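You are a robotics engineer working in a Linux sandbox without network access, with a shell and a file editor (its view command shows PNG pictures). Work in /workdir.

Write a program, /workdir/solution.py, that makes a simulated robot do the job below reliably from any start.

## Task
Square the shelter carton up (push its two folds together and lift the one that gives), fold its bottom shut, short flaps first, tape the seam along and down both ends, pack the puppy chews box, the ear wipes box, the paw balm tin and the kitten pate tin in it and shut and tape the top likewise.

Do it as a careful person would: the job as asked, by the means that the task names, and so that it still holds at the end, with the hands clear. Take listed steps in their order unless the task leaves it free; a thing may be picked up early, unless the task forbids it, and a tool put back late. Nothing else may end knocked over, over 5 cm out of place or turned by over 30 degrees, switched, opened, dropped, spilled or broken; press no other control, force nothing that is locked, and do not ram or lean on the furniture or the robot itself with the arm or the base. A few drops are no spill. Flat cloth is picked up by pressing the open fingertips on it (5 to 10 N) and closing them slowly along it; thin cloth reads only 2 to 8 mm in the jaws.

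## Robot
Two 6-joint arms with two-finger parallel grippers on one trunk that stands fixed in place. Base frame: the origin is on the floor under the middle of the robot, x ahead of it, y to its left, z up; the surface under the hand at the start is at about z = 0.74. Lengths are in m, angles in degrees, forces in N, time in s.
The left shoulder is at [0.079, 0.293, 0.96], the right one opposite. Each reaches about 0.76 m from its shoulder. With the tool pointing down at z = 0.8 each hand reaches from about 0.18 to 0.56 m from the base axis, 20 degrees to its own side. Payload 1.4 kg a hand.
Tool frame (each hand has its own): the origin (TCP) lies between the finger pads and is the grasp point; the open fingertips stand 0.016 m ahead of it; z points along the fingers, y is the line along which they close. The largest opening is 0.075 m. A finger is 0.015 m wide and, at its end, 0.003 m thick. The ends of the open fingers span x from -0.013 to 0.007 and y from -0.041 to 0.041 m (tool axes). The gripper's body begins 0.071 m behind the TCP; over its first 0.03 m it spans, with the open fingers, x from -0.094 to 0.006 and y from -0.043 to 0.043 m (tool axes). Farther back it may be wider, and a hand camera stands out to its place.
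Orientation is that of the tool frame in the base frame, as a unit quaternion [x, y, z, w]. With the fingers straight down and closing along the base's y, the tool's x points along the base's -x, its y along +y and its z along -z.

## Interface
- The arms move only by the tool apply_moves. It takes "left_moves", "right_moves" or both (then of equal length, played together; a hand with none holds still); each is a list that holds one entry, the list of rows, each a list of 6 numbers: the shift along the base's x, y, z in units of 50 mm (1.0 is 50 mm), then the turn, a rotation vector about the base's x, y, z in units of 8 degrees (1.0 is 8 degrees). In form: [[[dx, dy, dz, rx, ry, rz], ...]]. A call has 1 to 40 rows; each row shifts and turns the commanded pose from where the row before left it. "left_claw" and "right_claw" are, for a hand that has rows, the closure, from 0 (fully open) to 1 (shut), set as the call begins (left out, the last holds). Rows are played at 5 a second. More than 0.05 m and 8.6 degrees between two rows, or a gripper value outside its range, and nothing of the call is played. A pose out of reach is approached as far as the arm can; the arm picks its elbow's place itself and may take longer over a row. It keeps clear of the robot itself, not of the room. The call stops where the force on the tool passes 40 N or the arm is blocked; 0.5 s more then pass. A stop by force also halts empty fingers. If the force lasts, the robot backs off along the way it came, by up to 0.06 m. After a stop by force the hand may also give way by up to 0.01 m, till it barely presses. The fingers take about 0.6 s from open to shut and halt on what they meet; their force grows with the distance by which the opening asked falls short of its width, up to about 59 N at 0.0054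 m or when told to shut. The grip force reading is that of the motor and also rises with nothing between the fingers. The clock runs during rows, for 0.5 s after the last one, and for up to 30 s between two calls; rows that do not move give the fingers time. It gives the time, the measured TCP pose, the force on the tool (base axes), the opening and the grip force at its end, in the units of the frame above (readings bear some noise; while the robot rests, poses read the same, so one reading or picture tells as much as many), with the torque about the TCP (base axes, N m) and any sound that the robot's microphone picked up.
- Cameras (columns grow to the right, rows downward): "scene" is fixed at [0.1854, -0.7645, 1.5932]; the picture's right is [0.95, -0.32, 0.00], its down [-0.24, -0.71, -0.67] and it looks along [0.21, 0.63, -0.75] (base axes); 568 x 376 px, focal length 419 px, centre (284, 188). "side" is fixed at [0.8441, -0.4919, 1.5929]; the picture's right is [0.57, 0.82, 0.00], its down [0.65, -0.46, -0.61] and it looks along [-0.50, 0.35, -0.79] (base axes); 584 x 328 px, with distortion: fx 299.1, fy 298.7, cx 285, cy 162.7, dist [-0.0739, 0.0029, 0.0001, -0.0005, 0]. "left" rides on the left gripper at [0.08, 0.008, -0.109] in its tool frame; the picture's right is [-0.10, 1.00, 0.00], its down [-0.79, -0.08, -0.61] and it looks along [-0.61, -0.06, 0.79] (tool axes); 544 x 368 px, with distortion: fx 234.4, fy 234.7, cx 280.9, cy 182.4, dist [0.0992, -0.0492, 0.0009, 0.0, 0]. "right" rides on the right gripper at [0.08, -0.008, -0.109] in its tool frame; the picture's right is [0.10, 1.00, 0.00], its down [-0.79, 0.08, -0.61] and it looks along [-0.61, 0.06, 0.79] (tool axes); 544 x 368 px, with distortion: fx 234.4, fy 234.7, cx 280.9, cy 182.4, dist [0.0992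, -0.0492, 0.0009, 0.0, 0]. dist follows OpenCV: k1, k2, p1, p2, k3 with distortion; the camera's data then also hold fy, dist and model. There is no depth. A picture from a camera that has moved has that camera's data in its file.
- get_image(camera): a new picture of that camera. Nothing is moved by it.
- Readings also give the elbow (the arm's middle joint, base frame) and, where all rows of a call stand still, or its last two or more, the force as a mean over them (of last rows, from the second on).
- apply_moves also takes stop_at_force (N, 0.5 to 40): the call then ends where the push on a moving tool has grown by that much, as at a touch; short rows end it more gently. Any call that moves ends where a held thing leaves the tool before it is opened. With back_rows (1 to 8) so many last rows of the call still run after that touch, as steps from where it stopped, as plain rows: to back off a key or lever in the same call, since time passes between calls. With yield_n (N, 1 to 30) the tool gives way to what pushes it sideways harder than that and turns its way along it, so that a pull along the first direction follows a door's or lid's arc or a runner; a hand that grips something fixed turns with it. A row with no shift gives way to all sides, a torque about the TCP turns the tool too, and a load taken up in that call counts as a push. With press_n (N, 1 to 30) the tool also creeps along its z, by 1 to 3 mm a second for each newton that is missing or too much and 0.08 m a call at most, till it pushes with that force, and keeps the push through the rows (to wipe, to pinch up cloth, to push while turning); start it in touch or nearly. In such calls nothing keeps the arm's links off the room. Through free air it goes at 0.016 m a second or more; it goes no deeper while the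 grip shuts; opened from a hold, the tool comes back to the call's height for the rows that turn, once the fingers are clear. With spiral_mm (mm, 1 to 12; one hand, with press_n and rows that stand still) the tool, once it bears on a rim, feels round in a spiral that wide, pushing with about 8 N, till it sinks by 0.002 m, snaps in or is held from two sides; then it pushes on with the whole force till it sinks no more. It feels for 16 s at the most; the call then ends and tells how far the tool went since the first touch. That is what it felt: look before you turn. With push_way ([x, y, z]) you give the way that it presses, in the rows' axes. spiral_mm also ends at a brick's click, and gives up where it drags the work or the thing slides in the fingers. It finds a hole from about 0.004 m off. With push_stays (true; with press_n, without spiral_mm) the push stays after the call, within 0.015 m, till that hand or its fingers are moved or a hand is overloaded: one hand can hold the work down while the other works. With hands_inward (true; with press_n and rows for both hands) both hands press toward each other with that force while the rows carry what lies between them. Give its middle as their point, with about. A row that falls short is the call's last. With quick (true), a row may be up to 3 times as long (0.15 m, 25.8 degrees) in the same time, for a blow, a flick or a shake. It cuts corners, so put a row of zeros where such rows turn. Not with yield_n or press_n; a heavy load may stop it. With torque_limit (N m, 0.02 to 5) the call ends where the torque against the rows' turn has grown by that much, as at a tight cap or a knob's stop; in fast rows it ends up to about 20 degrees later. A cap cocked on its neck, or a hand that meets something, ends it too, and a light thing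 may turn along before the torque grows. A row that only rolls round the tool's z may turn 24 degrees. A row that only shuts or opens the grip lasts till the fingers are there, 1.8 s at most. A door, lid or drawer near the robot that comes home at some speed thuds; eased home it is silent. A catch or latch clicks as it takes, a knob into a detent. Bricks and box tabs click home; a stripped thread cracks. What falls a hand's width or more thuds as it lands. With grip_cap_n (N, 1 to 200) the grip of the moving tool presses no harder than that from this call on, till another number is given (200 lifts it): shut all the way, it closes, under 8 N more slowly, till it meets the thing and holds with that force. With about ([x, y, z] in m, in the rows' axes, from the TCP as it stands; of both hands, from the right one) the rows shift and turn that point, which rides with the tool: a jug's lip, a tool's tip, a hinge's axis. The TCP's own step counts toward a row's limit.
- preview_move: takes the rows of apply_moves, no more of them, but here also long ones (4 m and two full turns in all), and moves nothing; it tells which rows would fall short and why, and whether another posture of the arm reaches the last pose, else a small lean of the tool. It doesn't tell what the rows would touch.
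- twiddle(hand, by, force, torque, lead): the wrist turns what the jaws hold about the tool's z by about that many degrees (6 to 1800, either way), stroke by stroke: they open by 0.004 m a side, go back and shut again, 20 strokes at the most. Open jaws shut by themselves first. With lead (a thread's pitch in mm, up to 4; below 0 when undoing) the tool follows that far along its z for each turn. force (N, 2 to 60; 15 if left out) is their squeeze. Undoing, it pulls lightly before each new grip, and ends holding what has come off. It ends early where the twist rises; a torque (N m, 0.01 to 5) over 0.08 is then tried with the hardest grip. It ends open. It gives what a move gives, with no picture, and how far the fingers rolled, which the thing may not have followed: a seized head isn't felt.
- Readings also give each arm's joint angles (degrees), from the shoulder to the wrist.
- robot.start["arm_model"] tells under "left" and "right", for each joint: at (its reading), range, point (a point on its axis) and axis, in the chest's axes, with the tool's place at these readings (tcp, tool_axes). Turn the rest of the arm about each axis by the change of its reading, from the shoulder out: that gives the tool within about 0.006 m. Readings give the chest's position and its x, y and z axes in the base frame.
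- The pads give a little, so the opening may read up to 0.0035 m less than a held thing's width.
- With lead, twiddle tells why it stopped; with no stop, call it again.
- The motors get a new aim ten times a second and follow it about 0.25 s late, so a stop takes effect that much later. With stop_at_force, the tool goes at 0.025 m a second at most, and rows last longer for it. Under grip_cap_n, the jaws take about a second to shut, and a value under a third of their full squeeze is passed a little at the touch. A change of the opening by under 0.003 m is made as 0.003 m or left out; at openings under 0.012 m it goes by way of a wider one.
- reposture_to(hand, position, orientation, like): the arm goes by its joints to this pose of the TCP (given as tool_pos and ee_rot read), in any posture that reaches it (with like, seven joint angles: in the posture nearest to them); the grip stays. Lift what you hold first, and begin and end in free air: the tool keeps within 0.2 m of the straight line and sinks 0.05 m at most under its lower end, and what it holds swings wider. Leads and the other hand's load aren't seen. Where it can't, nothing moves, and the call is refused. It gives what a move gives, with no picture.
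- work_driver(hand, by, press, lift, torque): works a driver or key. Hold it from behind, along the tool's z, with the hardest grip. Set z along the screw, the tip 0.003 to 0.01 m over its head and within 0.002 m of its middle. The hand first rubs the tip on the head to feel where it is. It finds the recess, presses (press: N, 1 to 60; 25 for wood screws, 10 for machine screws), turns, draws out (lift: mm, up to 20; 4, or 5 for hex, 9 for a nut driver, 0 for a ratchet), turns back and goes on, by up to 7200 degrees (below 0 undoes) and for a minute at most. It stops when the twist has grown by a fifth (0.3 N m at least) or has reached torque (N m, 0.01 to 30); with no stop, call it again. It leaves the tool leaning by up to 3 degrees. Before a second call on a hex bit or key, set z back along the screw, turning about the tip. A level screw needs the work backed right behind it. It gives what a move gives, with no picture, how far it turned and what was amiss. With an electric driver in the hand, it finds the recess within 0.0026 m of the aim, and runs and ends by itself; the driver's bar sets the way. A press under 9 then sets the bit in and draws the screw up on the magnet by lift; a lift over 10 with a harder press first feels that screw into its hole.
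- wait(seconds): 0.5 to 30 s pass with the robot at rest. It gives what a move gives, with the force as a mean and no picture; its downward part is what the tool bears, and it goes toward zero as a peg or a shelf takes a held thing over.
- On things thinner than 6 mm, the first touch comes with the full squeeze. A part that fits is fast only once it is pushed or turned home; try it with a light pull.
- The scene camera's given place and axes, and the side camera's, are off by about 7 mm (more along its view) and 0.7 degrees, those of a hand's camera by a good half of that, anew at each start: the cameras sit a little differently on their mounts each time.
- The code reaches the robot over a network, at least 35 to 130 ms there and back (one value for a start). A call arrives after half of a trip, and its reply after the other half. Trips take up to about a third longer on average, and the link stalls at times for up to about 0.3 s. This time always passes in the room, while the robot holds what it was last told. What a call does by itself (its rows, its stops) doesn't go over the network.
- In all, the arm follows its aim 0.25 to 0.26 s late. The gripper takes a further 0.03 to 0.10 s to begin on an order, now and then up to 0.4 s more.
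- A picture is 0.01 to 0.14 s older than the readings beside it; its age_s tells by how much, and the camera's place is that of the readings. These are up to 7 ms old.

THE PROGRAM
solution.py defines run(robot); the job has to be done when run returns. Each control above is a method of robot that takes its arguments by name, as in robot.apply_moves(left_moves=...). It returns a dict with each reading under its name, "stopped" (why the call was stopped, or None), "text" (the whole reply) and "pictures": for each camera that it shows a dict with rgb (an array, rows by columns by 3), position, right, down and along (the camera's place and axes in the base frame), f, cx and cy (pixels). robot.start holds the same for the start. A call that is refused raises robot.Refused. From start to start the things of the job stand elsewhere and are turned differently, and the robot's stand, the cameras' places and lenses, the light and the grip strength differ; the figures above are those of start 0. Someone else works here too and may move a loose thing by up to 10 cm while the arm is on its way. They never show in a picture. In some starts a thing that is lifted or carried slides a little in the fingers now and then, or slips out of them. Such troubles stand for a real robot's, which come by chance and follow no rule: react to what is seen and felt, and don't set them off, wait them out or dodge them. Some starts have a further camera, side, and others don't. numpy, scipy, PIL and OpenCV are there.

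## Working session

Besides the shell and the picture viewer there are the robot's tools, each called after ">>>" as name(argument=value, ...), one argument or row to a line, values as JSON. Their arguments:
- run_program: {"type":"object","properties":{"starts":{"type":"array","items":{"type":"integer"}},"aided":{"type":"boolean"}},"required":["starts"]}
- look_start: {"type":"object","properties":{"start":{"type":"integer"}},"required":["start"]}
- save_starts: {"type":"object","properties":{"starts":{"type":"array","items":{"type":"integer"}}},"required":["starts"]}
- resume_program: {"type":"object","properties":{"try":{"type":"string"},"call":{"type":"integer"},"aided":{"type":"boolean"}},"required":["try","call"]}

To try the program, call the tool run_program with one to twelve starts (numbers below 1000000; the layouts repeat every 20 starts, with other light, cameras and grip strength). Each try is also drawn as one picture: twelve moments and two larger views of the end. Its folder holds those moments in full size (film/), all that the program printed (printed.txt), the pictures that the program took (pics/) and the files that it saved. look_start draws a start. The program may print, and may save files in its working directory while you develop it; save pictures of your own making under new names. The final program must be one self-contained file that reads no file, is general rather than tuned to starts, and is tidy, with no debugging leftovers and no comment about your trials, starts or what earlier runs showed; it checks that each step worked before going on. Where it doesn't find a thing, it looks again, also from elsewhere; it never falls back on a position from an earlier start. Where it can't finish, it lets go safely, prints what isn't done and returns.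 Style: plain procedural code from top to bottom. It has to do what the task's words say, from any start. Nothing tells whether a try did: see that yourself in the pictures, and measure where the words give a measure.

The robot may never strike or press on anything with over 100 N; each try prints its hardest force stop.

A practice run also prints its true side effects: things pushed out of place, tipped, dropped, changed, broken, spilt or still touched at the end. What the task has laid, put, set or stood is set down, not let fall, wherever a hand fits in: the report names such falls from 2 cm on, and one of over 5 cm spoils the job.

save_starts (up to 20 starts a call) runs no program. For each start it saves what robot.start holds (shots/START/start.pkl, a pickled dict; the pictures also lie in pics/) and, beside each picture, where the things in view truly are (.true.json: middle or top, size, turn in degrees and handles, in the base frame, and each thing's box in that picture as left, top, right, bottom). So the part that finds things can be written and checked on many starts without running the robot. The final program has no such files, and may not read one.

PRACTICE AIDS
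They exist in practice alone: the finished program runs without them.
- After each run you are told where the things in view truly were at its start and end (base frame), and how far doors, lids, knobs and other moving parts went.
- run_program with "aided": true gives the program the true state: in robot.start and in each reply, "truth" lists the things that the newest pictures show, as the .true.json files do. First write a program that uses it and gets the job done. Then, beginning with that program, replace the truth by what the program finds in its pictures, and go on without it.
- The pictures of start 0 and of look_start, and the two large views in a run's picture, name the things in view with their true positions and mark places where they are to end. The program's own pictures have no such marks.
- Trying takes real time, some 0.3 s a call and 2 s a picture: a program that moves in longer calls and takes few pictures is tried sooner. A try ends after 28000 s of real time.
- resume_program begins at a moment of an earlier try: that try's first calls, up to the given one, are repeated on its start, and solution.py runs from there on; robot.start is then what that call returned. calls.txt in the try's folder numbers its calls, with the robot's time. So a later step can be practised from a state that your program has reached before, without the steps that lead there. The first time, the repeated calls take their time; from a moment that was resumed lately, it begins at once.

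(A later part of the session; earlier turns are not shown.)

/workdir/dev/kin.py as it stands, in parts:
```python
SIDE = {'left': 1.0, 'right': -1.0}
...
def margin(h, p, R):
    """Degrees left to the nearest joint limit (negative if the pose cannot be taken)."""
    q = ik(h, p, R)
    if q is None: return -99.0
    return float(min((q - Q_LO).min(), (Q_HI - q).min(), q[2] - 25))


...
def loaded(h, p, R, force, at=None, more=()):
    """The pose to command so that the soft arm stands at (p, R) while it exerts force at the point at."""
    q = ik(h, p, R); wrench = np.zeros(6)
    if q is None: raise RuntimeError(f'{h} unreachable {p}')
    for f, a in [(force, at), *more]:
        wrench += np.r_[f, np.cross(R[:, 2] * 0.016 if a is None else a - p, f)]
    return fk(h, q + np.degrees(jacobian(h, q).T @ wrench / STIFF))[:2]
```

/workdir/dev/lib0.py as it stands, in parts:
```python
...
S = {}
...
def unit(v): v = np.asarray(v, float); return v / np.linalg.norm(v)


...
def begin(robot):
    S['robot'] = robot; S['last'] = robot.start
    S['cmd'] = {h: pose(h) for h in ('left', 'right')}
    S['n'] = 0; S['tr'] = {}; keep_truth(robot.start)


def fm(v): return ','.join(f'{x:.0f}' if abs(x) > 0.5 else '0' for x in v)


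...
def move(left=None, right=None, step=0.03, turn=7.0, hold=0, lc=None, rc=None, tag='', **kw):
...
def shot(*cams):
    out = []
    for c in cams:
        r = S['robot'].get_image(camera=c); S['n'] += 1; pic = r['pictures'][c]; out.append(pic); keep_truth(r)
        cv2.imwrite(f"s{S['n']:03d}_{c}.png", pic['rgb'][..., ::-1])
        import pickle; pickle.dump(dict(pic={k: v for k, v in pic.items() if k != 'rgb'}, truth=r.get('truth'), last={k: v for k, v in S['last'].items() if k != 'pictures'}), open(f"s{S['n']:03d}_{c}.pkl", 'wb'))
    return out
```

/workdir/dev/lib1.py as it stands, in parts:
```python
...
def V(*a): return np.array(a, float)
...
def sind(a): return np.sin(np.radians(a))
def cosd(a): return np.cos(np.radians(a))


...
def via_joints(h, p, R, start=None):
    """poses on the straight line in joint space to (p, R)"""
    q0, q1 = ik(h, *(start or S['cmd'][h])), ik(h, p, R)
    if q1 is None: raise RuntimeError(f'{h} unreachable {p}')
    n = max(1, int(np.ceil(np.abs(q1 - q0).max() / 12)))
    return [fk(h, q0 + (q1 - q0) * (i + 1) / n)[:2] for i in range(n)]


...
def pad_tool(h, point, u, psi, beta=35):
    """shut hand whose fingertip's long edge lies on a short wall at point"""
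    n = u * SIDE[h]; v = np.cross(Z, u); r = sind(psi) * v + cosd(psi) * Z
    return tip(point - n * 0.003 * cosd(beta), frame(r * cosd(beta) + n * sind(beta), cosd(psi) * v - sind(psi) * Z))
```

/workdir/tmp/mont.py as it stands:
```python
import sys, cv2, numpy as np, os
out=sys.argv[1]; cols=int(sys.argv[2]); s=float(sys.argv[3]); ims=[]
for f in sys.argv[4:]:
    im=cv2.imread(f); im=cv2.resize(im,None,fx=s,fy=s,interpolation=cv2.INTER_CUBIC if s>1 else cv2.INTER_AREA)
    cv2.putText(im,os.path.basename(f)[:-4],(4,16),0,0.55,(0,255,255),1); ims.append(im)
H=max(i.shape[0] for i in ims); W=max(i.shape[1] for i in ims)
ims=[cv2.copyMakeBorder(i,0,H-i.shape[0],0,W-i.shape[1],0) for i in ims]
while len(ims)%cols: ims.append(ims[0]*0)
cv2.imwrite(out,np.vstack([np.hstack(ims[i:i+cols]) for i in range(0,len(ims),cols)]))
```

```bash
cd /workdir && cat dev/lib1.py dev/sq.py dev/e13.py
```

```text
def view_pose(target, yaw, tilt, dist, off=20, roll=0):
    """tool pose whose camera sees target at 'off' degrees from the tool's z"""
    R = rz(yaw) @ rx(roll) @ ry(-tilt) @ DOWN
    d = R @ [-np.sin(np.radians(off)), 0, np.cos(np.radians(off))]
    cam = np.asarray(target) - d * dist
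    return cam - R @ [0.08, 0, -0.109], R


def keep_truth(r):
    tr = {t['name'].replace('shelter carton ', ''): t for t in r.get('truth') or []}
    S['tr'].update(tr)
    for n in ('left wall', 'right wall', 'back wall'):
        if n in tr: S['th'] = tr[n]['now'] if n != 'back wall' else 180 - tr[n]['now']
    th = S.get('th', 2.0); e = V(cosd(th), 0, sind(th)); nr = V(sind(th), 0, -cosd(th)); A = []; B = []
    walls = {'front': (-0.075 * e, -Z, 0.0505), 'back': (0.075 * e, Z, 0.0505), 'right': (V(0.11, 0, 0), nr, 0.047), 'left': (V(-0.11, 0, 0), -nr, 0.047)}
    for w, (c, n, hh) in walls.items():
        t = tr.get('shelter carton' if w == 'front' else w + ' wall')
        if t: A.append(c + 0.00175 * n); B.append(t['centre'])
        for end, sg in (('top', 1), ('bottom', -1)):
            t = tr.get(f'{w} {end} flap')
            if t:
                a = t['now']; ax = V(0, sg, 0)
                A.append(c + hh * ax + 0.038 * (cosd(a) * ax - sind(a) * n) + 0.00175 * (cosd(a) * n + sind(a) * ax)); B.append(t['centre'])
    if len(A) >= 3:
        A = np.array(A); B = np.array(B)
        if np.linalg.svd(A - A.mean(0))[1][1] > 0.03:
            R = Rot.align_vectors(B - B.mean(0), A - A.mean(0))[0].as_matrix()
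            S['box'] = (B.mean(0) - R @ A.mean(0), R); S['fit'] = np.abs((A - A.mean(0)) @ R.T - (B - B.mean(0))).max(); S['boxn'] = S['n']


def extra():
    r = S['last']; keep_truth(r); out = ''
    for k in r:
        if k not in ('stopped', 'text', 'clock', 'truth', 'pictures') and not k.startswith(('left_', 'right_', 'chest', 'left joints', 'right joints', 'stopped')): out += f'\n    !! {k}: {r[k]}'
    tr = {t['name'].replace('shelter carton ', ''): t for t in r.get('truth') or []}
    if tr:
        out += '\n    ' + ' '.join(''.join(w[0] for w in n.split()[:2]) + f"={t['now']:.0f}" for n, t in sorted(tr.items()) if 'flap' in n and abs(t['now']) > 1.5)
        if S.get('boxn') == S['n']:
            c, R = S['box']; u = R[:, 0]; vv = R[:, 1]; f = np.cross(Z, u)
            out += f" th={S['th']:.1f} C {fm(c*1000)} y{np.degrees(np.arctan2(u[1],u[0])):.0f} p{np.degrees(np.arctan2(vv[2],vv@f)):.0f} r{np.degrees(np.arcsin(u[2])):.0f}"
        n = 'red tape gun'
        if n in tr: out += f" | gun {fm(np.array(tr[n]['centre'])*1000)} y{tr[n]['yaw']:.0f} {tr[n].get('tilt', '')}"
    return out


def V(*a): return np.array(a, float)
Z = V(0, 0, 1)


def tip(p, R):
    """tool pose with the fingertips at p"""
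    return np.asarray(p, float) - R[:, 2] * 0.016, R


def axis_turn(axis, deg): return Rot.from_rotvec(unit(axis) * np.radians(deg)).as_matrix()


def carton():
    c, R = S['box']; u = unit(R[:, 0] * [1, 1, 0]); C = c - 0.075 * cosd(S['th']) * u
    return V(C[0], C[1], 0.74), u, np.cross(Z, u)


def tand(a): return np.tan(np.radians(a))
def sind(a): return np.sin(np.radians(a))
def cosd(a): return np.cos(np.radians(a))


def settle(goals, tries=3, tol=0.0006, **kw):
    """servo the hands' read poses onto goals {h: (p, R)}"""
    for i in range(tries):
        cmd = {}
        for h, (p, R) in goals.items():
            pn, Rn = pose(h); e = p - pn
            if np.linalg.norm(e) > tol: cmd[h] = [(S['cmd'][h][0] + np.clip(e, -0.004, 0.004), R)]
        if not cmd: break
        move(**cmd, tag='servo', **kw)


def tipz(h):
    p, R = pose(h); return (p + R[:, 2] * 0.016)[2] - 0.74


def note(*a):
    with open('note.txt', 'a') as f: print(*a, file=f)


def gun():
    t = S['tr'].get('red tape gun', dict(centre=[0.456, -0.536, 0.769], yaw=9.0)); G = V(*t['centre']); a = np.radians(t['yaw'])
    g1 = V(np.cos(a), np.sin(a), 0); return G, g1, np.cross(Z, g1)


def aim(cam, target, up, off=18):
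    """tool pose whose camera stands at cam and sees target 'off' degrees from the tool's z; tool x toward up"""
    R = frame(np.asarray(target) - cam, up) @ ry(off)
    return np.asarray(cam) - R @ [0.08, 0, -0.109], R


def via_joints(h, p, R, start=None):
    """poses on the straight line in joint space to (p, R)"""
    q0, q1 = ik(h, *(start or S['cmd'][h])), ik(h, p, R)
    if q1 is None: raise RuntimeError(f'{h} unreachable {p}')
    n = max(1, int(np.ceil(np.abs(q1 - q0).max() / 12)))
    return [fk(h, q0 + (q1 - q0) * (i + 1) / n)[:2] for i in range(n)]


def best_aim(h, cam, target, zmin=0.8):
    d = unit(np.asarray(target) - cam); x0 = frame(d, V(1, 0.1, 0.2))[:, 0]
    c = [aim(cam, target, axis_turn(d, a) @ x0) for a in range(0, 360, 10)]
    return max(c, key=lambda e: margin(h, *e) - 1000 * max(0, zmin - e[0][2]))


def gun_axes(d, lean):
    g1 = -(Z * cosd(lean) + d * sind(lean)); g2 = Z * sind(lean) - d * cosd(lean)
    return np.column_stack([g1, g2, np.cross(g1, g2)])


def gun_tool(roller, d, lean, grip=-0.052, tilt=15):
    A = gun_axes(d, lean)
    return roller + A @ [grip - 0.1415, 0.0267, 0.001], A @ frame(V(tand(tilt), 0, -1), V(-1, 0, 0))


def roller_at(grip=-0.052, tilt=15):
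    p, R = pose('right'); A = R @ frame(V(tand(tilt), 0, -1), V(-1, 0, 0)).T
    return p - A @ [grip - 0.1415, 0.0267, 0.001]


def gun_cmd(roller, d, lean, force=(0, 0, 0), **kw):
    p, R = gun_tool(roller, d, lean, **kw); A = gun_axes(d, lean)
    return loaded('right', p, R, np.asarray(force, float), roller, [(3.6 * Z, roller + A @ [-0.125, 0.04, 0])])


def clamp_tool(h, centre, u, psi, gap, beta=55, flip=1):
    """open hand whose two fingertips stand gap off the short wall of a carton with this centre"""
    n = u * SIDE[h]; v = np.cross(Z, u); r = sind(psi) * v + cosd(psi) * Z
    R = frame(r * cosd(beta) + n * sind(beta), -n * flip)
    return tip(centre - n * (0.1135 + gap + cosd(beta) * (0.013 if flip > 0 else 0.007)), R)


def best_clamp(h, u, path, psis=range(92, 136, 4)):
    """(beta, flip, psi) that keeps the arm farthest from its limits along path [(centre, angle, gap)]"""
    options = [(b, 1, p) for b in (52, 60, 68) for p in psis] + [(b, -1, p) for b in (32, 42, 52) for p in psis]
    score = lambda o: min(margin(h, *clamp_tool(h, c, u, o[2] + a, gap, o[0], o[1])) for c, a, gap in path)
    best = max(options, key=score); note(h, best, round(score(best), 1))
    return best


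def pad_tool(h, point, u, psi, beta=35):
    """shut hand whose fingertip's long edge lies on a short wall at point"""
    n = u * SIDE[h]; v = np.cross(Z, u); r = sind(psi) * v + cosd(psi) * Z
    return tip(point - n * 0.003 * cosd(beta), frame(r * cosd(beta) + n * sind(beta), cosd(psi) * v - sind(psi) * Z))


def square():
    T = lambda side, fwd, x: frame(-Z + u * tand(side) + v * tand(fwd), x)
    tl, tr, zr = 38, 30, 0.0065
    C, u, v = carton(); C = C + 0.02 * v
    L = C - 0.11 * u; H = C + 0.11 * u; F = C + 0.26 * u
    Rl = T(tl, 3, -v); Rr = T(-tr, 10, -v)
    move(left=[tip(L - 0.008 * u + 0.04 * Z, Rl)], right=[tip(F + 0.012 * u + 0.04 * Z, Rr)], lc=1, rc=1, tag='above')
    move(left=[tip(L - 0.008 * u - 0.003 * Z, Rl)], right=[tip(F + 0.012 * u - 0.003 * Z, Rr)], step=0.015, tag='down')
    z0l, z0 = tipz('left'), tipz('right')
    g = tip(F + 0.008 * u + (z0 + zr) * Z, Rr)
    pl = tip(L - 0.003 * u + z0l * Z, Rl)
    move(right=[g], left=[loaded('left', *pl, -3 * Z)], tag='raise'); settle({'right': g})
    for f, z in [(3, 0), (8, 0.0), (14, 0.015), (20, 0.025)]:
        pr = tip(F + 0.002 * u + (z0 + zr + z) * Z, Rr)
        move(left=[loaded('left', *pl, f * u - (2 + 0.1 * f) * Z)], right=[loaded('right', *pr, -f * u)], step=0.006, tag=f'in {f} {z}')
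    ls, rs = [], []
    for th, f in [(20, 15), (30, 12), (45, 9), (60, 7), (75, 6), (90, 6)]:
        Fp = H + 0.15 * (cosd(th) * u + sind(th) * Z) + 0.0035 * Z; d = unit(L - Fp)
        ls.append(loaded('left', *pl, f * u - (2 + 0.1 * f) * Z)); rs.append(loaded('right', *tip(Fp + 0.002 * u, Rr), f * d))
    move(left=ls, right=rs, step=0.008, tag='arc')
    pr, Rr = pose('right'); pl, Rl = pose('left')
    Fp = pr + Rr[:, 2] * 0.016; Lp = pl + Rl[:, 2] * 0.016
    def go(a, f):
        Lq = Lp + 0.213 * ((1 - cosd(a)) * u + sind(a) * Z); d = unit(Fp - Lq)
        return loaded('left', *tip(Lq, Rl), f * d + 0.5 * Z), loaded('right', *tip(Fp, Rr), -f * d)
    w = [go(a, 6) for a in (8, 16, 25, 34, 39)]
    move(left=[e[0] for e in w], right=[e[1] for e in w], step=0.008, tag='over')
    w = [go(a, 5) for a in (34, 25, 16, 8, 0)]
    move(left=[e[0] for e in w], right=[e[1] for e in w], step=0.01, tag='back')
    move(left=[tip(Lp - 0.01 * u + 0.004 * Z, Rl)], right=[tip(Fp + 0.01 * u, Rr)], step=0.006, tag='ease')
    move(right=[tip(Fp + 0.06 * u - 0.01 * Z, Rr), tip(Fp + 0.12 * u, Rr)], step=0.015, tag='off')
    pl, Rl = pose('left')
    move(left=[(pl - 0.03 * u + 0.12 * Z, Rl)], tag='up')
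    shot('scene')

def run(robot):
    begin(robot)
    shot('scene')
    c, Rb = S['box']; u = unit(Rb[:, 0] * [1, 1, 0]); v = np.cross(Z, u); c = V(c[0], c[1], 0.8185)
    def hands(d, gap, f):
        return {h: [loaded(h, *pad_tool(h, c + d - SIDE[h] * (u * (0.1135 + gap) + 0.004 * Z), u, 150), f * SIDE[h] * u)] for h in SIDE}
    a = hands(0.04 * Z, 0.03, 0)
    move(**{h: via_joints(h, *a[h][0]) for h in SIDE}, lc=1, rc=1, tag='pre')
    move(**hands(0 * v, 0.015, 0), tag='beside')
    for f in (2, 4, 6, 8, 11):
        move(**hands(0 * v, 0, f), step=0.004, tag=f'SET {f}')
        move(**hands(-0.012 * v, 0, f), step=0.006, tag='slide')
```

View /workdir/start0/pics/000_scene.png

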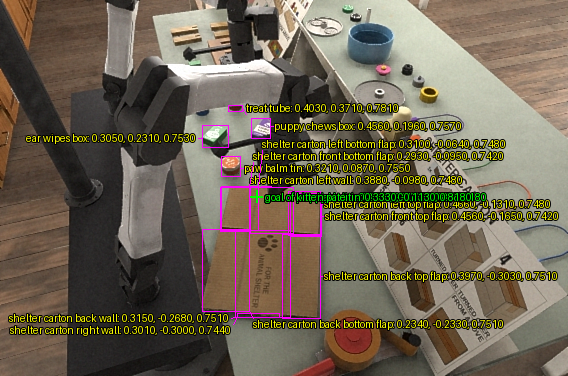

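```bash
cd /workdir && cat tmp/lg.sh tmp/v.sh tmp/dry.py tmp/base.py; tail -5 runs/036_start13/calls.txt; cat runs/036_start13/log.txt | cut -c1-220; ls runs/036_start13 runs/036_start13/film
```

```text
#!/bin/bash
# latest log, one line a call
d=${1:-$(ls -d /workdir/runs/* | tail -1)}; echo $d
python3 - "$d" <<'P'
import sys,re
t=open(sys.argv[1]+'/log.txt').read().replace('\n    ',' # ').replace('stopped in row','STOP').replace('the force on the tool changed by as much as','force').replace('pe gun','gun').replace('| carton','C').replace('| inside','I')
t=re.sub(r' a=0,0,0| w=0.0| t=[\d.]+','',t)
t=re.sub(r'bw=[-0-9.]* |rw=[-0-9.]* | w=7[0-9.]*| m=[1-9][0-9]','',t)
last=None;out=[]
for l in t.split('\n'):
    m=re.search(r' \| gun.*',l)
    if m:
        if m.group(0)==last: l=l.replace(last,'')
        last=m.group(0)
    out.append(l)
print('\n'.join(out))
P
#!/bin/bash
# log + montage of the latest run: v.sh cols scale [glob]
cd /workdir; d=$(ls -d runs/* | tail -1); tmp/lg.sh; [ -f $d/note.txt ] && cat $d/note.txt; [ -s $d/printed.txt ] && tail -20 $d/printed.txt
python3 tmp/mont.py tmp/a.png ${1:-4} ${2:-0.75} $d/${3:-s}*.png
"""kinematic dry run of solution.py: python3 tmp/dry.py START  |  python3 tmp/dry.py runs/xxx CALL"""
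import sys, os, pickle, runpy, tempfile, copy
exec(open('/workdir/tmp/base.py').read())
class Mock:
    class Refused(Exception): pass
    def __init__(s, start):
        s.start=start; s.r=dict(start); s.r['pictures']={}; s.c={h:pose(h,start) for h in SIDE}
    def apply_moves(s, **k):
        for h in SIDE:
            if h+'_moves' in k:
                p,R=s.c[h]; rows=k[h+'_moves'][0]; assert 1<=len(rows)<=40
                for row in rows:
                    assert np.linalg.norm(row[:3])<=1.0001 and np.linalg.norm(row[3:])<=1.07, row
                    p=p+np.array(row[:3])*.05; R=Rot.from_rotvec(np.radians(row[3:])*8).as_matrix()@R
                s.c[h]=p,R; s.r[h+'_tool_pos']=list(p); s.r[h+'_ee_rot']=list(Rot.from_matrix(R).as_quat())
        s.r['clock']+=0.5+0.2*len(rows); return dict(s.r)
    def get_image(s,camera): return dict(pictures={camera:s.start['pictures'][camera]},truth=s.r.get('truth'))
    def wait(s,seconds): return dict(s.r)
    def preview_move(s,**k): return dict(text='')
if sys.argv[1].isdigit():
    st=load_start(int(sys.argv[1])); st['truth']=list(start_truth(int(sys.argv[1])).values())+([dict(name='red tape gun',centre=[0.456,-0.536,0.769],yaw=9.0)] if sys.argv[1]=='13' else [])
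else:
    d=sys.argv[1].rstrip('/'); st=load_start(int(d.split('start')[1].split('_')[0])%20); tr={}
    es=[e for e in trace(d) if e['n']<=int(sys.argv[2])]
    for e in es:
        for t in e['r'].get('truth') or []: tr[t['name']]=t
    st.update(es[-1]['r']); st['truth']=list(tr.values())
os.chdir(tempfile.mkdtemp())
g=runpy.run_path('/workdir/solution.py'); g['run'](Mock(st))
import re
L=open('log.txt').read(); print('dry ok; min margin', min(map(float,re.findall(r' m=(-?\d+)',L))))
if '-v' in sys.argv: print('\n'.join(l for l in L.split('\n') if l[:1]!=' '))

if os.path.exists('note.txt') and '-n' in sys.argv: print(open('note.txt').read())
import pickle, json, glob, sys, os
for f in ('lib0','kin','lib1','vis'): exec(open(f'/workdir/dev/{f}.py').read())
def load_start(s): return pickle.load(open(f'/workdir/shots/{s}/start.pkl','rb'))
def start_truth(s):
    d={}
    for f in glob.glob(f'/workdir/shots/{s}/pics/*.true.json'):
        for t in json.load(open(f))['things']: d[t['name'].replace('shelter carton ','')]=t
    return d
def load_shot(f):
    f=f.rsplit('.',1)[0]; d=pickle.load(open(f+'.pkl','rb')); p=d['pic']; p['rgb']=cv2.imread(f+'.png')[...,::-1].copy(); p['truth']={t['name'].replace('shelter carton ',''):t for t in d['truth'] or []}; p['last']=d['last']; return p
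def ortho(pic,x0,x1,y0,y1,z,res):
    xs=np.arange(x1,x0,-res); ys=np.arange(y1,y0,-res)
    P=np.stack(list(np.meshgrid(xs,ys,indexing='ij'))+[np.full((len(xs),len(ys)),z)],-1)
    uv=project(pic,P).astype(np.float32)
    return cv2.remap(pic['rgb'],uv[...,0],uv[...,1],cv2.INTER_CUBIC)[...,::-1].copy()
def trace(d):
    out=[]
    with open(d+'/trace.pkl','rb') as f:
        while True:
            try: out.append(pickle.load(f))
            except EOFError: return out
38 72.1 s apply_moves
39 73.7 s apply_moves
40 75.0 s apply_moves
41 76.4 s apply_moves
42 77.8 s apply_moves
[2] t=62.4 pre  | l 394,-26,865 e=-1,0,-1 a=0,0,0 F=1,0,-1 w=0.0 m=58 | r 413,-336,875 e=-1,0,1 a=0,0,0 F=1,0,0 w=0.0 m=44
     th=80.3 C 411,-180,817 y-86 p-0 r-0
[3] t=63.5 beside  | l 396,-40,827 e=1,1,2 a=0,0,0 F=0,1,0 w=0.0 m=59 | r 412,-321,834 e=-1,-1,0 a=0,0,0 F=0,0,2 w=0.0 m=44
     th=80.3 C 411,-180,817 y-86 p-0 r-0
[4] t=65.4 SET 2  | l 397,-58,830 e=0,3,0 a=1,0,0 F=-1,2,0 w=0.0 m=62 | r 409,-304,835 e=-1,-4,0 a=-1,0,0 F=-1,0,0 w=0.0 m=45
     th=80.1 C 411,-180,817 y-86 p-0 r-0
[5] t=66.6 slide  | l 387,-58,828 e=2,4,-2 a=1,0,0 F=1,0,-1 w=0.0 m=59 | r 400,-306,834 e=2,-4,-1 a=-1,0,0 F=1,0,0 w=0.0 m=45
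     th=80.0 C 405,-181,817 y-87 p-0 r-0
[6] t=68.1 SET 4  | l 395,-59,829 e=-3,7,-6 a=2,1,1 F=-1,3,1 w=0.0 m=62 | r 409,-304,836 e=2,-8,-2 a=-3,-1,0 F=0,-3,0 w=0.0 m=45
     th=80.2 C 412,-181,818 y-86 p0 r0
[7] t=69.4 slide  | l 386,-60,829 e=1,7,-6 a=2,0,1 F=2,4,1 w=0.0 m=59 | r 399,-306,834 e=3,-9,-4 a=-3,-1,-1 F=1,-3,1 w=0.0 m=45
     th=80.5 C 403,-182,817 y-86 p0 r-0
[8] t=70.9 SET 6  | l 395,-61,829 e=-3,11,-10 a=3,1,1 F=-2,5,0 w=0.0 m=62 | r 411,-304,836 e=5,-12,-4 a=-4,-2,0 F=0,-4,0 w=0.0 m=44
     th=81.0 C 412,-182,819 y-85 p0 r0
[9] t=72.1 slide  | l 388,-60,830 e=2,12,-10 a=4,1,1 F=0,5,2 w=0.0 m=60 | r 399,-304,835 e=5,-12,-5 a=-4,-1,0 F=0,-6,-1 w=0.0 m=44
     th=82.5 C 403,-182,818 y-87 p-0 r0
[10] t=73.7 SET 8  | l 394,-61,830 e=-4,16,-14 a=4,2,1 F=-1,7,1 w=0.0 m=61 | r 410,-304,836 e=7,-16,-7 a=-5,-2,0 F=0,-6,0 w=0.0 m=44
     th=83.0 C 412,-182,819 y-85 p0 r0
[11] t=75.0 slide  | l 387,-61,830 e=1,16,-14 a=5,1,1 F=1,6,1 w=0.0 m=60 | r 398,-304,834 e=7,-16,-8 a=-5,-2,0 F=1,-6,0 w=0.0 m=44
     th=84.0 C 403,-182,818 y-86 p-0 r0
[12] t=76.4 SET 11  | l 397,-61,830 e=-2,23,-21 a=6,2,2 F=0,10,0 w=0.0 m=61 | r 408,-301,836 e=8,-20,-9 a=-7,-3,-1 F=0,-8,1 w=0.0 m=44
     th=86.4 C 413,-181,819 y-86 p0 r0
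[13] t=77.8 slide  | l 387,-61,831 e=1,24,-21 a=7,2,2 F=1,8,0 w=0.0 m=59 | r 396,-302,835 e=9,-20,-11 a=-7,-2,0 F=1,-9,2 w=0.0 m=44
     th=87.7 C 403,-181,819 y-87 p-0 r-0
runs/036_start13:
calls.txt
film
film.png
log.txt
pics
printed.txt
s001_scene.pkl
s001_scene.png
solution.py
trace.pkl

runs/036_start13/film:
00_56s.png
01_56s.png
02_58s.png
03_58s.png
04_64s.png
05_64s.png
06_69s.png
07_69s.png
08_75s.png
09_75s.png
10_78s.png
11_78s.png
```

View /workdir/runs/036_start13/film/11_78s.png

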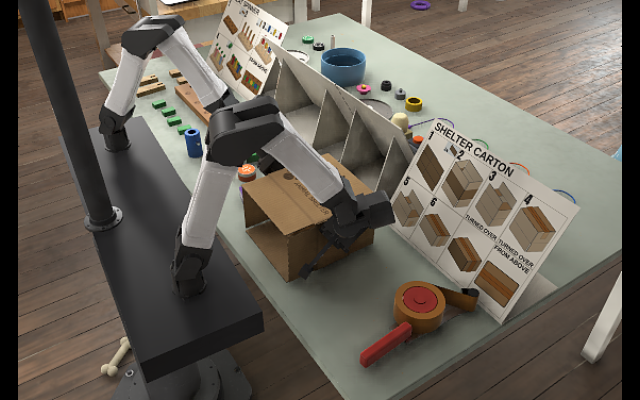

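```bash
cd /workdir && cat dev/e12.py; cat dev/vis.py; cat mk.sh; python3 - <<'E'
import json,glob
for f in glob.glob('shots/13/pics/*scene.true.json'):
    d=json.load(open(f))
    for t in d['things']:
        print({k:v for k,v in t.items() if k!='box'})
E
```

```text
def run(robot):
    begin(robot)
    shot('scene')
    c, Rb = S['box']; u = unit(Rb[:, 0] * [1, 1, 0]); c = V(c[0], c[1], 0.8185)
    at = lambda a: V(c[0], c[1], 0.74 + 0.1265 * sind(a) + 0.0785 * cosd(a) + (0.016 if 0 < a < 90 else 0))
    par = {'left': (55, 1, 120), 'right': (42, -1, 100)}
    def hands(c, a, gap, f=0):
        out = {}
        for h, (beta, flip, psi) in par.items():
            p = clamp_tool(h, c, u, psi + a, gap, beta, flip)
            out[h] = loaded(h, *p, f * SIDE[h] * u + (0.6 * Z if f else 0)) if f else p
        return out
    go = lambda way, **kw: move(**{h: [hands(*w)[h] for w in way] for h in SIDE}, **kw)
    go([(c, 0, 0.025), (c, 0, 0), (c, 0, 0, 7)], step=0.008, tag='clamp')
    go([(c + 0.016 * Z, 0, 0, 7)] + [(at(a), a, 0, 7) for a in (10, 20, 30, 45)], step=0.015, turn=5, tag='lift')
    shot('scene')
    go([(at(a), a, 0, 7) for a in (60, 70, 80, 89)], step=0.015, turn=5, tag='turn')
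    go([(at(90) - 0.002 * Z, 90, 0, 7)], step=0.005, tag='down')
    shot('scene')
    go([(at(90), 90, 0), (at(90), 90, 0.03)], step=0.008, tag='open')
    shot('scene', 'left', 'right')

def project(pic, P):
    """Pixel coordinates of base-frame points in a picture."""
    d = np.asarray(P, float) - pic['position']
    depth = np.maximum(d @ pic['along'], 1e-3)
    x, y = (d @ pic['right']) / depth, (d @ pic['down']) / depth
    if 'dist' in pic:
        k1, k2, p1, p2, k3 = pic['dist']
        r2 = np.minimum(x * x + y * y, 2.4)
        g = 1 + k1 * r2 + k2 * r2 ** 2 + k3 * r2 ** 3
        x, y = x * g + 2 * p1 * x * y + p2 * (r2 + 2 * x * x), y * g + p1 * (r2 + 2 * y * y) + 2 * p2 * x * y
    return np.stack([pic['cx'] + pic['f'] * x, pic['cy'] + pic.get('fy', pic['f']) * y], -1)


def rays(pic, uv):
    """Base-frame directions of the lines of sight through pixels."""
    K = np.array([[pic['f'], 0, pic['cx']], [0, pic.get('fy', pic['f']), pic['cy']], [0, 0, 1]])
    n = cv2.undistortPointsIter(np.asarray(uv, float).reshape(-1, 1, 2), K, np.asarray(pic.get('dist', np.zeros(5)), float), None, None, (3, 30, 1e-7))[:, 0]
    return n[:, :1] * pic['right'] + n[:, 1:] * pic['down'] + pic['along']


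def on_plane(pic, uv, z):
    d = rays(pic, uv)
    return pic['position'] + d * ((z - pic['position'][2]) / d[:, 2:])
#!/bin/bash
cd /workdir; cat dev/lib0.py dev/kin.py dev/lib1.py "$@" > solution.py; python3 -m py_compile solution.py
{'name': 'shelter carton', 'centre': [0.405, -0.136, 0.742], 'size': [0.22, 0.101, 0.004], 'yaw': -86.0, 'tilt': 0, 'foot_top_z': [0.74, 0.743]}
{'name': 'puppy chews box', 'centre': [0.353, 0.031, 0.757], 'size': [0.055, 0.085, 0.034], 'yaw': -100.0, 'tilt': 0, 'foot_top_z': [0.74, 0.774]}
{'name': 'shelter carton inside', 'top': [0.361, -0.139, 0.818], 'size': [0.208, 0.138], 'yaw': -86.0}
{'name': 'ear wipes box', 'centre': [0.434, 0.219, 0.753], 'size': [0.045, 0.07, 0.026], 'yaw': -98.0, 'tilt': 0, 'foot_top_z': [0.74, 0.766]}
{'name': 'paw balm tin', 'centre': [0.369, 0.136, 0.755], 'size': [0.052, 0.052, 0.03], 'yaw': 14.0, 'tilt': 0, 'foot_top_z': [0.74, 0.77]}
{'name': 'kitten pate tin', 'centre': [0.464, 0.13, 0.757], 'size': [0.056, 0.056, 0.034], 'yaw': -68.0, 'tilt': 0, 'foot_top_z': [0.74, 0.774]}
{'name': 'shelter carton left bottom flap', 'centre': [0.318, -0.107, 0.748], 'handles': [[0.29, -0.133, 0.749]], 'moves': 'turns', 'axis': [0.07, -1.0, 0.03], 'pivot': [0.356, -0.104, 0.748], 'now': 0.0, 'shut_open': [90.0, 0.0]}
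{'name': 'shelter carton front bottom flap', 'centre': [0.317, -0.142, 0.742], 'handles': [[0.284, -0.109, 0.742]], 'moves': 'turns', 'axis': [-0.07, 1.0, 0.0], 'pivot': [0.355, -0.139, 0.742], 'now': 0.0, 'shut_open': [90.0, 0.0]}
{'name': 'shelter carton left wall', 'centre': [0.403, -0.101, 0.748], 'moves': 'turns', 'axis': [-1.0, -0.07, 0.0], 'pivot': [0.408, -0.176, 0.749], 'now': 2.0, 'shut_open': [90.0, 0.0]}
{'name': 'keeper cap', 'centre': [0.291, 0.468, 0.749], 'size': [0.025, 0.043, 0.018], 'yaw': -93.0, 'tilt': 0, 'foot_top_z': [0.74, 0.758]}
{'name': 'treat tube', 'centre': [0.278, 0.326, 0.781], 'size': [0.076, 0.046, 0.082], 'yaw': -83.0, 'tilt': 0, 'foot_top_z': [0.74, 0.822]}
{'name': 'shelter carton back bottom flap', 'centre': [0.327, -0.292, 0.751], 'handles': [[0.3, -0.329, 0.751]], 'moves': 'turns', 'axis': [0.07, -1.0, 0.0], 'pivot': [0.365, -0.289, 0.751], 'now': 0.0, 'shut_open': [90.0, 0.0]}
{'name': 'shelter carton left top flap', 'centre': [0.487, -0.095, 0.748], 'handles': [[0.517, -0.093, 0.748]], 'moves': 'turns', 'axis': [-0.07, 1.0, -0.03], 'pivot': [0.449, -0.098, 0.748], 'now': 0.0, 'shut_open': [90.0, 0.0]}
{'name': 'shelter carton front top flap', 'centre': [0.494, -0.13, 0.742], 'handles': [[0.523, -0.128, 0.742]], 'moves': 'turns', 'axis': [0.07, -1.0, 0.0], 'pivot': [0.456, -0.133, 0.742], 'now': 0.0, 'shut_open': [90.0, 0.0]}
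{'name': 'treat tube', 'centre': [0.388, 0.329, 0.781], 'size': [0.076, 0.046, 0.082], 'yaw': -80.0, 'tilt': 0, 'foot_top_z': [0.74, 0.822]}
{'name': 'shelter carton back wall', 'centre': [0.415, -0.286, 0.751], 'moves': 'turns', 'axis': [-1.0, -0.07, 0.0], 'pivot': [0.423, -0.395, 0.749], 'now': 178.0, 'shut_open': [90.0, 0.0]}
```

```bash
cd /workdir && cat > dev/e16.py <<'E'

def run(robot):
    begin(robot)
    shot('scene')
    c, Rb = S['box']; u = unit(Rb[:, 0] * [1, 1, 0]); v = np.cross(Z, u); c = V(c[0], c[1], 0.8185)
    at = lambda a: V(c[0], c[1], 0.74 + 0.1265 * sind(a) + 0.0785 * cosd(a) + (0.012 if 0 < a < 90 else 0))
    psi = {'left': 118, 'right': 106}
    def hands(c, a, gap, f=0):
        up = cosd(a) * Z + sind(a) * v
        return {h: loaded(h, *pad_tool(h, c - SIDE[h] * (u * (0.1135 + gap) + 0.003 * up), u, psi[h] + a), f * SIDE[h] * u + (0.5 * Z if f else 0)) for h in SIDE}
    go = lambda way, **kw: move(**{h: [hands(*w)[h] for w in way] for h in SIDE}, **kw)
    a = hands(c + 0.04 * Z, 0, 0.03)
    move(**{h: via_joints(h, *a[h]) for h in SIDE}, lc=1, rc=1, tag='pre')
    go([(c, 0, 0.015)], tag='beside')
    go([(c, 0, 0), (c, 0, 0, 7)], step=0.006, tag='clamp')
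    go([(c + 0.012 * Z, 0, 0, 7)], step=0.006, tag='lift')
    go([(at(a), a, 0, 7) for a in (10, 20, 30, 45)], step=0.015, turn=5, tag='turn')
    shot('scene')
    go([(at(a), a, 0, 7) for a in (60, 70, 80, 89)], step=0.015, turn=5, tag='turn')
    go([(at(90) - 0.002 * Z, 90, 0, 7)], step=0.005, tag='down')
    shot('scene')
    go([(at(90), 90, 0), (at(90), 90, 0.03)], step=0.008, tag='open')
    shot('scene', 'left', 'right')
E
./mk.sh dev/e16.py && tail -3 runs/030_start13/calls.txt; grep -n '^\[' runs/030_start13/log.txt | cut -c1-60 | tail -22; python3 tmp/dry.py runs/036_start13 2 -v | cut -c1-200
```

```text
27 55.2 s apply_moves
28 56.3 s apply_moves
29 57.9 s apply_moves
13:[7] t=10.4 in 3 0  | l 415,-13,754 e=-2,2,1 a=0,1,0 F=-1,
15:[8] t=11.7 in 8 0.0  | l 415,-14,755 e=-4,10,-6 a=3,1,0 F
17:[9] t=13.4 in 14 0.015  | l 416,-16,756 e=-6,19,-14 a=5,2
19:[10] t=15.0 in 20 0.025  | l 417,-17,756 e=-7,28,-23 a=8,
21:[11] t=20.5 arc  | l 418,-15,754 e=-1,6,-3 a=1,0,1 F=0,4,
23:[12] t=25.9 over  | l 422,-66,892 e=-2,10,-9 a=3,1,1 F=-2
25:[13] t=30.0 back  | l 421,-25,765 e=0,2,-2 a=1,0,0 F=0,0,
27:[14] t=31.6 ease  | l 417,-6,757 e=0,-1,-1 a=0,0,0 F=0,0,
29:[15] t=34.1 off  | r 440,-368,908 e=1,1,0 a=0,0,0 F=-1,0,
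31:[16] t=35.8 up  | l 415,23,873 e=0,-1,-4 a=0,0,0 F=0,-1,-
33:[18] t=42.3 pre  | l 394,9,901 e=-1,0,-2 a=0,0,0 F=0,0,1 
35:[19] t=43.5 beside  | l 393,-10,822 e=-2,1,-1 a=0,0,0 F=-
37:[20] t=45.6 clamp  | l 395,-43,825 e=5,10,-7 a=1,0,3 F=-1
39:[21] t=46.7 -20,-1,0  | l 376,-43,825 e=5,10,-7 a=1,0,3 F
41:[22] t=48.0 0,0,12  | l 394,-42,833 e=4,10,-11 a=1,1,3 F=
43:[23] t=49.0 0,0,0  | l 395,-43,824 e=5,10,-8 a=1,1,3 F=-1
45:[24] t=50.7 open  | l 395,-16,819 e=0,0,-4 a=0,0,0 F=0,-1
47:[25] t=52.8 clamp  | l 394,-43,824 e=4,10,-8 a=1,0,3 F=-1
49:[26] t=53.9 -20,-1,0  | l 376,-43,823 e=6,10,-9 a=2,0,3 F
51:[27] t=55.2 0,0,12  | l 393,-42,832 e=3,11,-12 a=2,1,3 F=
53:[28] t=56.3 0,0,0  | l 394,-42,823 e=4,11,-9 a=2,1,3 F=-1
55:[29] t=57.9 open  | l 394,-16,820 e=-1,0,-3 a=0,0,0 F=0,0Traceback (most recent call last):
  File "/workdir/tmp/dry.py", line 29, in <module>
    g=runpy.run_path('/workdir/solution.py'); g['run'](Mock(st))
                                              ~~~~~~~~^^^^^^^^^^
  File "/workdir/solution.py", line 334, in run
    go([(at(a), a, 0, 7) for a in (60, 70, 80, 89)], step=0.015, turn=5, tag='turn')
    ~~^^^^^^^^^^^^^^^^^^^^^^^^^^^^^^^^^^^^^^^^^^^^^^^^^^^^^^^^^^^^^^^^^^^^^^^^^^^^^^
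  File "/workdir/solution.py", line 326, in <lambda>
    go = lambda way, **kw: move(**{h: [hands(*w)[h] for w in way] for h in SIDE}, **kw)
                           ~~~~^^^^^^^^^^^^^^^^^^^^^^^^^^^^^^^^^^^^^^^^^^^^^^^^^^^^^^^^
  File "/workdir/solution.py", line 77, in move
    if margin(h, p, R) < 0.5: raise RuntimeError(f'{tag} {h} unreachable {p} {ik(h,p,R)}')
                              ^^^^^^^^^^^^^^^^^^^^^^^^^^^^^^^^^^^^^^^^^^^^^^^^^^^^^^^^^^^^
RuntimeError: turn right unreachable [ 0.4226 -0.2888  0.9086] [-11.8698  50.8411  60.5737  91.1258  54.7235 -17.0295]
```

```bash
cd /workdir && cat > tmp/t.py <<'E'
exec(open('/workdir/tmp/base.py').read())
u=V(cosd(-86),sind(-86),0)
for c0 in (V(.41,-.18,0),V(.32,-.18,0),V(.50,-.15,0)):
  for h in SIDE:
    for beta in (25,35,50):
        print(fm(c0*1000),h[0],beta,[int(margin(h,*pad_tool(h,c0+Z*z-SIDE[h]*u*.1135,u,psi,beta))) for psi,z in ((80,.82),(90,.82),(100,.82),(110,.82),(120,.82),(150,.89),(170,.87),(180,.87),(190,.87),(200,.87),(210,.87))])
E
python3 tmp/t.py
```

```text
410,-180,0 l 25 [-25, -7, 12, 31, 47, 70, 50, 38, 24, 4, -99]
410,-180,0 l 35 [-25, -11, 5, 22, 38, 67, 64, 52, 41, 27, 11]
410,-180,0 l 50 [-24, -13, 0, 12, 25, 58, 54, 48, 43, 37, 32]
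410,-180,0 r 25 [-62, -40, -10, 15, 22, 55, 33, 19, 6, -8, -99]
410,-180,0 r 35 [-59, -32, 2, 22, 29, 44, 27, 15, 2, -11, -99]
410,-180,0 r 50 [-74, -19, 7, 12, 17, 31, 15, 5, -5, -17, -34]
320,-180,0 l 25 [-36, -15, 9, 31, 36, 59, 59, 51, 42, 32, 21]
320,-180,0 l 35 [-37, -20, -1, 17, 30, 50, 61, 64, 56, 48, 38]
320,-180,0 l 50 [-37, -25, -12, 2, 16, 40, 49, 53, 46, 40, 34]
320,-180,0 r 25 [-98, -75, -34, -1, 4, 41, 37, 28, 18, 8, 0]
320,-180,0 r 35 [-104, -60, 3, 8, 14, 43, 32, 23, 15, 6, -2]
320,-180,0 r 50 [-29, -62, 1, 11, 17, 29, 21, 14, 7, 0, -6]
500,-150,0 l 25 [-16, -1, 16, 34, 51, 57, 28, -99, -99, -99, -99]
500,-150,0 l 35 [-16, -3, 12, 28, 44, 65, 41, 22, -99, -99, -99]
500,-150,0 l 50 [-14, -2, 9, 22, 35, 57, 49, 43, 28, 7, -99]
500,-150,0 r 25 [-37, -18, 3, 27, 40, 53, 23, 2, -99, -99, -99]
500,-150,0 r 35 [-34, -13, 10, 34, 39, 47, 19, -3, -99, -99, -99]
500,-150,0 r 50 [-31, -4, 16, 19, 22, 32, 6, -99, -99, -99, -99]
```

```bash
cd /workdir && sed -i "s/psi = {'left': 118, 'right': 106}/psi = {'left': 115, 'right': 103}/; s/psi\[h\] + a)/psi[h] + a * 0.94)/" dev/e16.py && ./mk.sh dev/e16.py && python3 tmp/dry.py runs/030_start13 29
```

```text
dry ok; min margin 1.0
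```

>>> resume_program(
  try="030_start13",
  call=29,
  aided=true,
)

```text
start 13: the program ran to its end; ended at 76 s after 14 calls; force stops 0; side effects: none; picture: runs/037_start13/film.png
truly, at the start (base frame, m): shelter carton middle [0.405, -0.136, 0.742], turned -86.0 degrees; puppy chews box middle [0.353, 0.031, 0.757], turned -100.0 degrees; shelter carton inside top [0.361, -0.139, 0.818], turned -86.0 degrees; ear wipes box middle [0.434, 0.219, 0.753], turned -98.0 degrees; paw balm tin middle [0.369, 0.136, 0.755], turned 14.0 degrees; kitten pate tin middle [0.464, 0.13, 0.757], turned -68.0 degrees; shelter carton left bottom flap middle [0.318, -0.107, 0.748], turned to 0.0 degrees (shut 90.0, open 0.0); shelter carton front bottom flap middle [0.317, -0.142, 0.742], turned to 0.0 degrees (shut 90.0, open 0.0); shelter carton left wall middle [0.403, -0.101, 0.748], turned to 2.0 degrees (shut 90.0, open 0.0); keeper cap middle [0.291, 0.468, 0.749], turned -93.0 degrees; treat tube middle [0.278, 0.326, 0.781], turned -83.0 degrees; shelter carton back bottom flap middle [0.327, -0.292, 0.751], turned to 0.0 degrees (shut 90.0, open 0.0); shelter carton left top flap middle [0.487, -0.095, 0.748], turned to 0.0 degrees (shut 90.0, open 0.0); shelter carton front top flap middle [0.494, -0.13, 0.742], turned to 0.0 degrees (shut 90.0, open 0.0); treat tube middle [0.388, 0.329, 0.781], turned -80.0 degrees; shelter carton back wall middle [0.415, -0.286, 0.751], turned to 178.0 degrees (shut 90.0, open 0.0)
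truly, at the end (base frame, m): shelter carton middle [0.414, -0.176, 0.866], turned -86.0 degrees; puppy chews box middle [0.353, 0.031, 0.757], turned -100.0 degrees; shelter carton inside top [0.491, -0.17, 0.911], turned -86.0 degrees; ear wipes box middle [0.434, 0.219, 0.753], turned -98.0 degrees; paw balm tin middle [0.369, 0.136, 0.755], turned 14.0 degrees; kitten pate tin middle [0.464, 0.13, 0.757], turned -68.0 degrees; shelter carton right wall middle [0.5, -0.29, 0.866], turned to 84.0 degrees (shut 90.0, open 0.0); shelter carton left wall middle [0.483, -0.067, 0.866], turned to 84.0 degrees (shut 90.0, open 0.0); shelter carton right bottom flap middle [0.499, -0.29, 0.951], turned to 0.0 degrees (shut 90.0, open 0.0); shelter carton left bottom flap middle [0.483, -0.066, 0.951], turned to -0.0 degrees (shut 90.0, open 0.0); shelter carton right top flap middle [0.499, -0.29, 0.782], turned to 0.0 degrees (shut 90.0, open 0.0); shelter carton left top flap middle [0.483, -0.067, 0.782], turned to -0.0 degrees (shut 90.0, open 0.0); shelter carton front bottom flap middle [0.415, -0.176, 0.955], turned to 0.2 degrees (shut 90.0, open 0.0); shelter carton front top flap middle [0.415, -0.176, 0.778], turned to 1.1 degrees (shut 90.0, open 0.0); shelter carton back wall middle [0.568, -0.18, 0.866], turned to 96.0 degrees (shut 90.0, open 0.0); shelter carton back bottom flap middle [0.568, -0.18, 0.955], turned to -0.0 degrees (shut 90.0, open 0.0)
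truly, parts that move: shelter carton left bottom flap turns from 90 (shut) to 0 (open) degrees: 0 at the start, 0 to 0 on the way, -0 at the end; shelter carton front bottom flap turns from 90 (shut) to 0 (open) degrees: 0 at the start, 0 to 0.2 on the way, 0.2 at the end; shelter carton left wall turns from 90 (shut) to 0 (open) degrees: 2 at the start, 2 to 86.8 on the way, 84 at the end; shelter carton back bottom flap turns from 90 (shut) to 0 (open) degrees: 0 at the start, 0 to 0 on the way, -0 at the end; shelter carton left top flap turns from 90 (shut) to 0 (open) degrees: 0 at the start, 0 to 0 on the way, -0 at the end; shelter carton front top flap turns from 90 (shut) to 0 (open) degrees: 0 at the start, 0 to 11.2 on the way, 1.1 at the end; shelter carton back wall turns from 90 (shut) to 0 (open) degrees: 178 at the start, 93.2 to 178 on the way, 96 at the end; shelter carton right wall turns from 90 (shut) to 0 (open) degrees: 80.4 at the start, 80.3 to 86.8 on the way, 84 at the end
```

```bash
cd /workdir && tmp/v.sh 3 0.8
```

```text
/workdir/runs/037_start13
[2] pre  | l 389,-26,862 e=0,1,1 F=1,0,-2 | r 407,-336,865 e=-1,0,1 F=1,0,-1 #  th=80.3 C 411,-180,817 y-86 p-0 r-0
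[3] beside  | l 391,-40,822 e=1,1,1 F=0,0,2 | r 405,-321,825 e=-2,0,0 F=-1,0,1 #  th=80.3 C 411,-180,817 y-86 p-0 r-0
[4] clamp  | l 390,-60,826 e=4,15,-12 a=4,1,3 F=-1,6,0 | r 403,-302,826 e=7,-11,0 a=-3,-1,-3 F=1,-6,-1 #  th=86.4 C 410,-179,818 y-87 p-0 r-0
[5] lift  | l 391,-60,837 e=4,15,-12 a=4,1,3 F=0,5,-2 | r 403,-302,838 e=8,-11,0 a=-3,-1,-3 F=0,-5,0 #  th=86.4 C 410,-179,829 y-87 p-0 r0
[6] turn  | l 396,-59,910 e=-2,16,-12 a=5,1,1 F=-1,5,-1 | r 411,-302,913 e=5,-13,-5 a=-4,-2,-1 F=0,-5,0 #  th=86.4 C 407,-181,893 y-86 p-42 r1
[8] turn  | l 405,-59,900 e=-3,9,-1 a=3,0,0 F=-1,7,2 | r 423,-302,899 e=2,-13,-4 a=-3,-2,1 F=-1,-5,2 m=5 #  th=86.8 C 406,-182,880 y-85 p-70 r-0
[9] down  | l 406,-59,885 e=-2,9,-1 a=2,1,0 F=1,5,1 | r 423,-302,883 e=1,-13,-5 a=-4,-1,2 F=-1,-5,2 m=6 # ft=11 th=86.6 C 411,-182,879 y-85 p-72 r0
[11] open  | l 402,-25,877 e=0,1,-2 F=1,-1,0 | r 426,-335,881 e=0,0,2 F=-2,0,0 m=1 #  th=84.0 C 491,-178,866 y-86 p-90 r0
```

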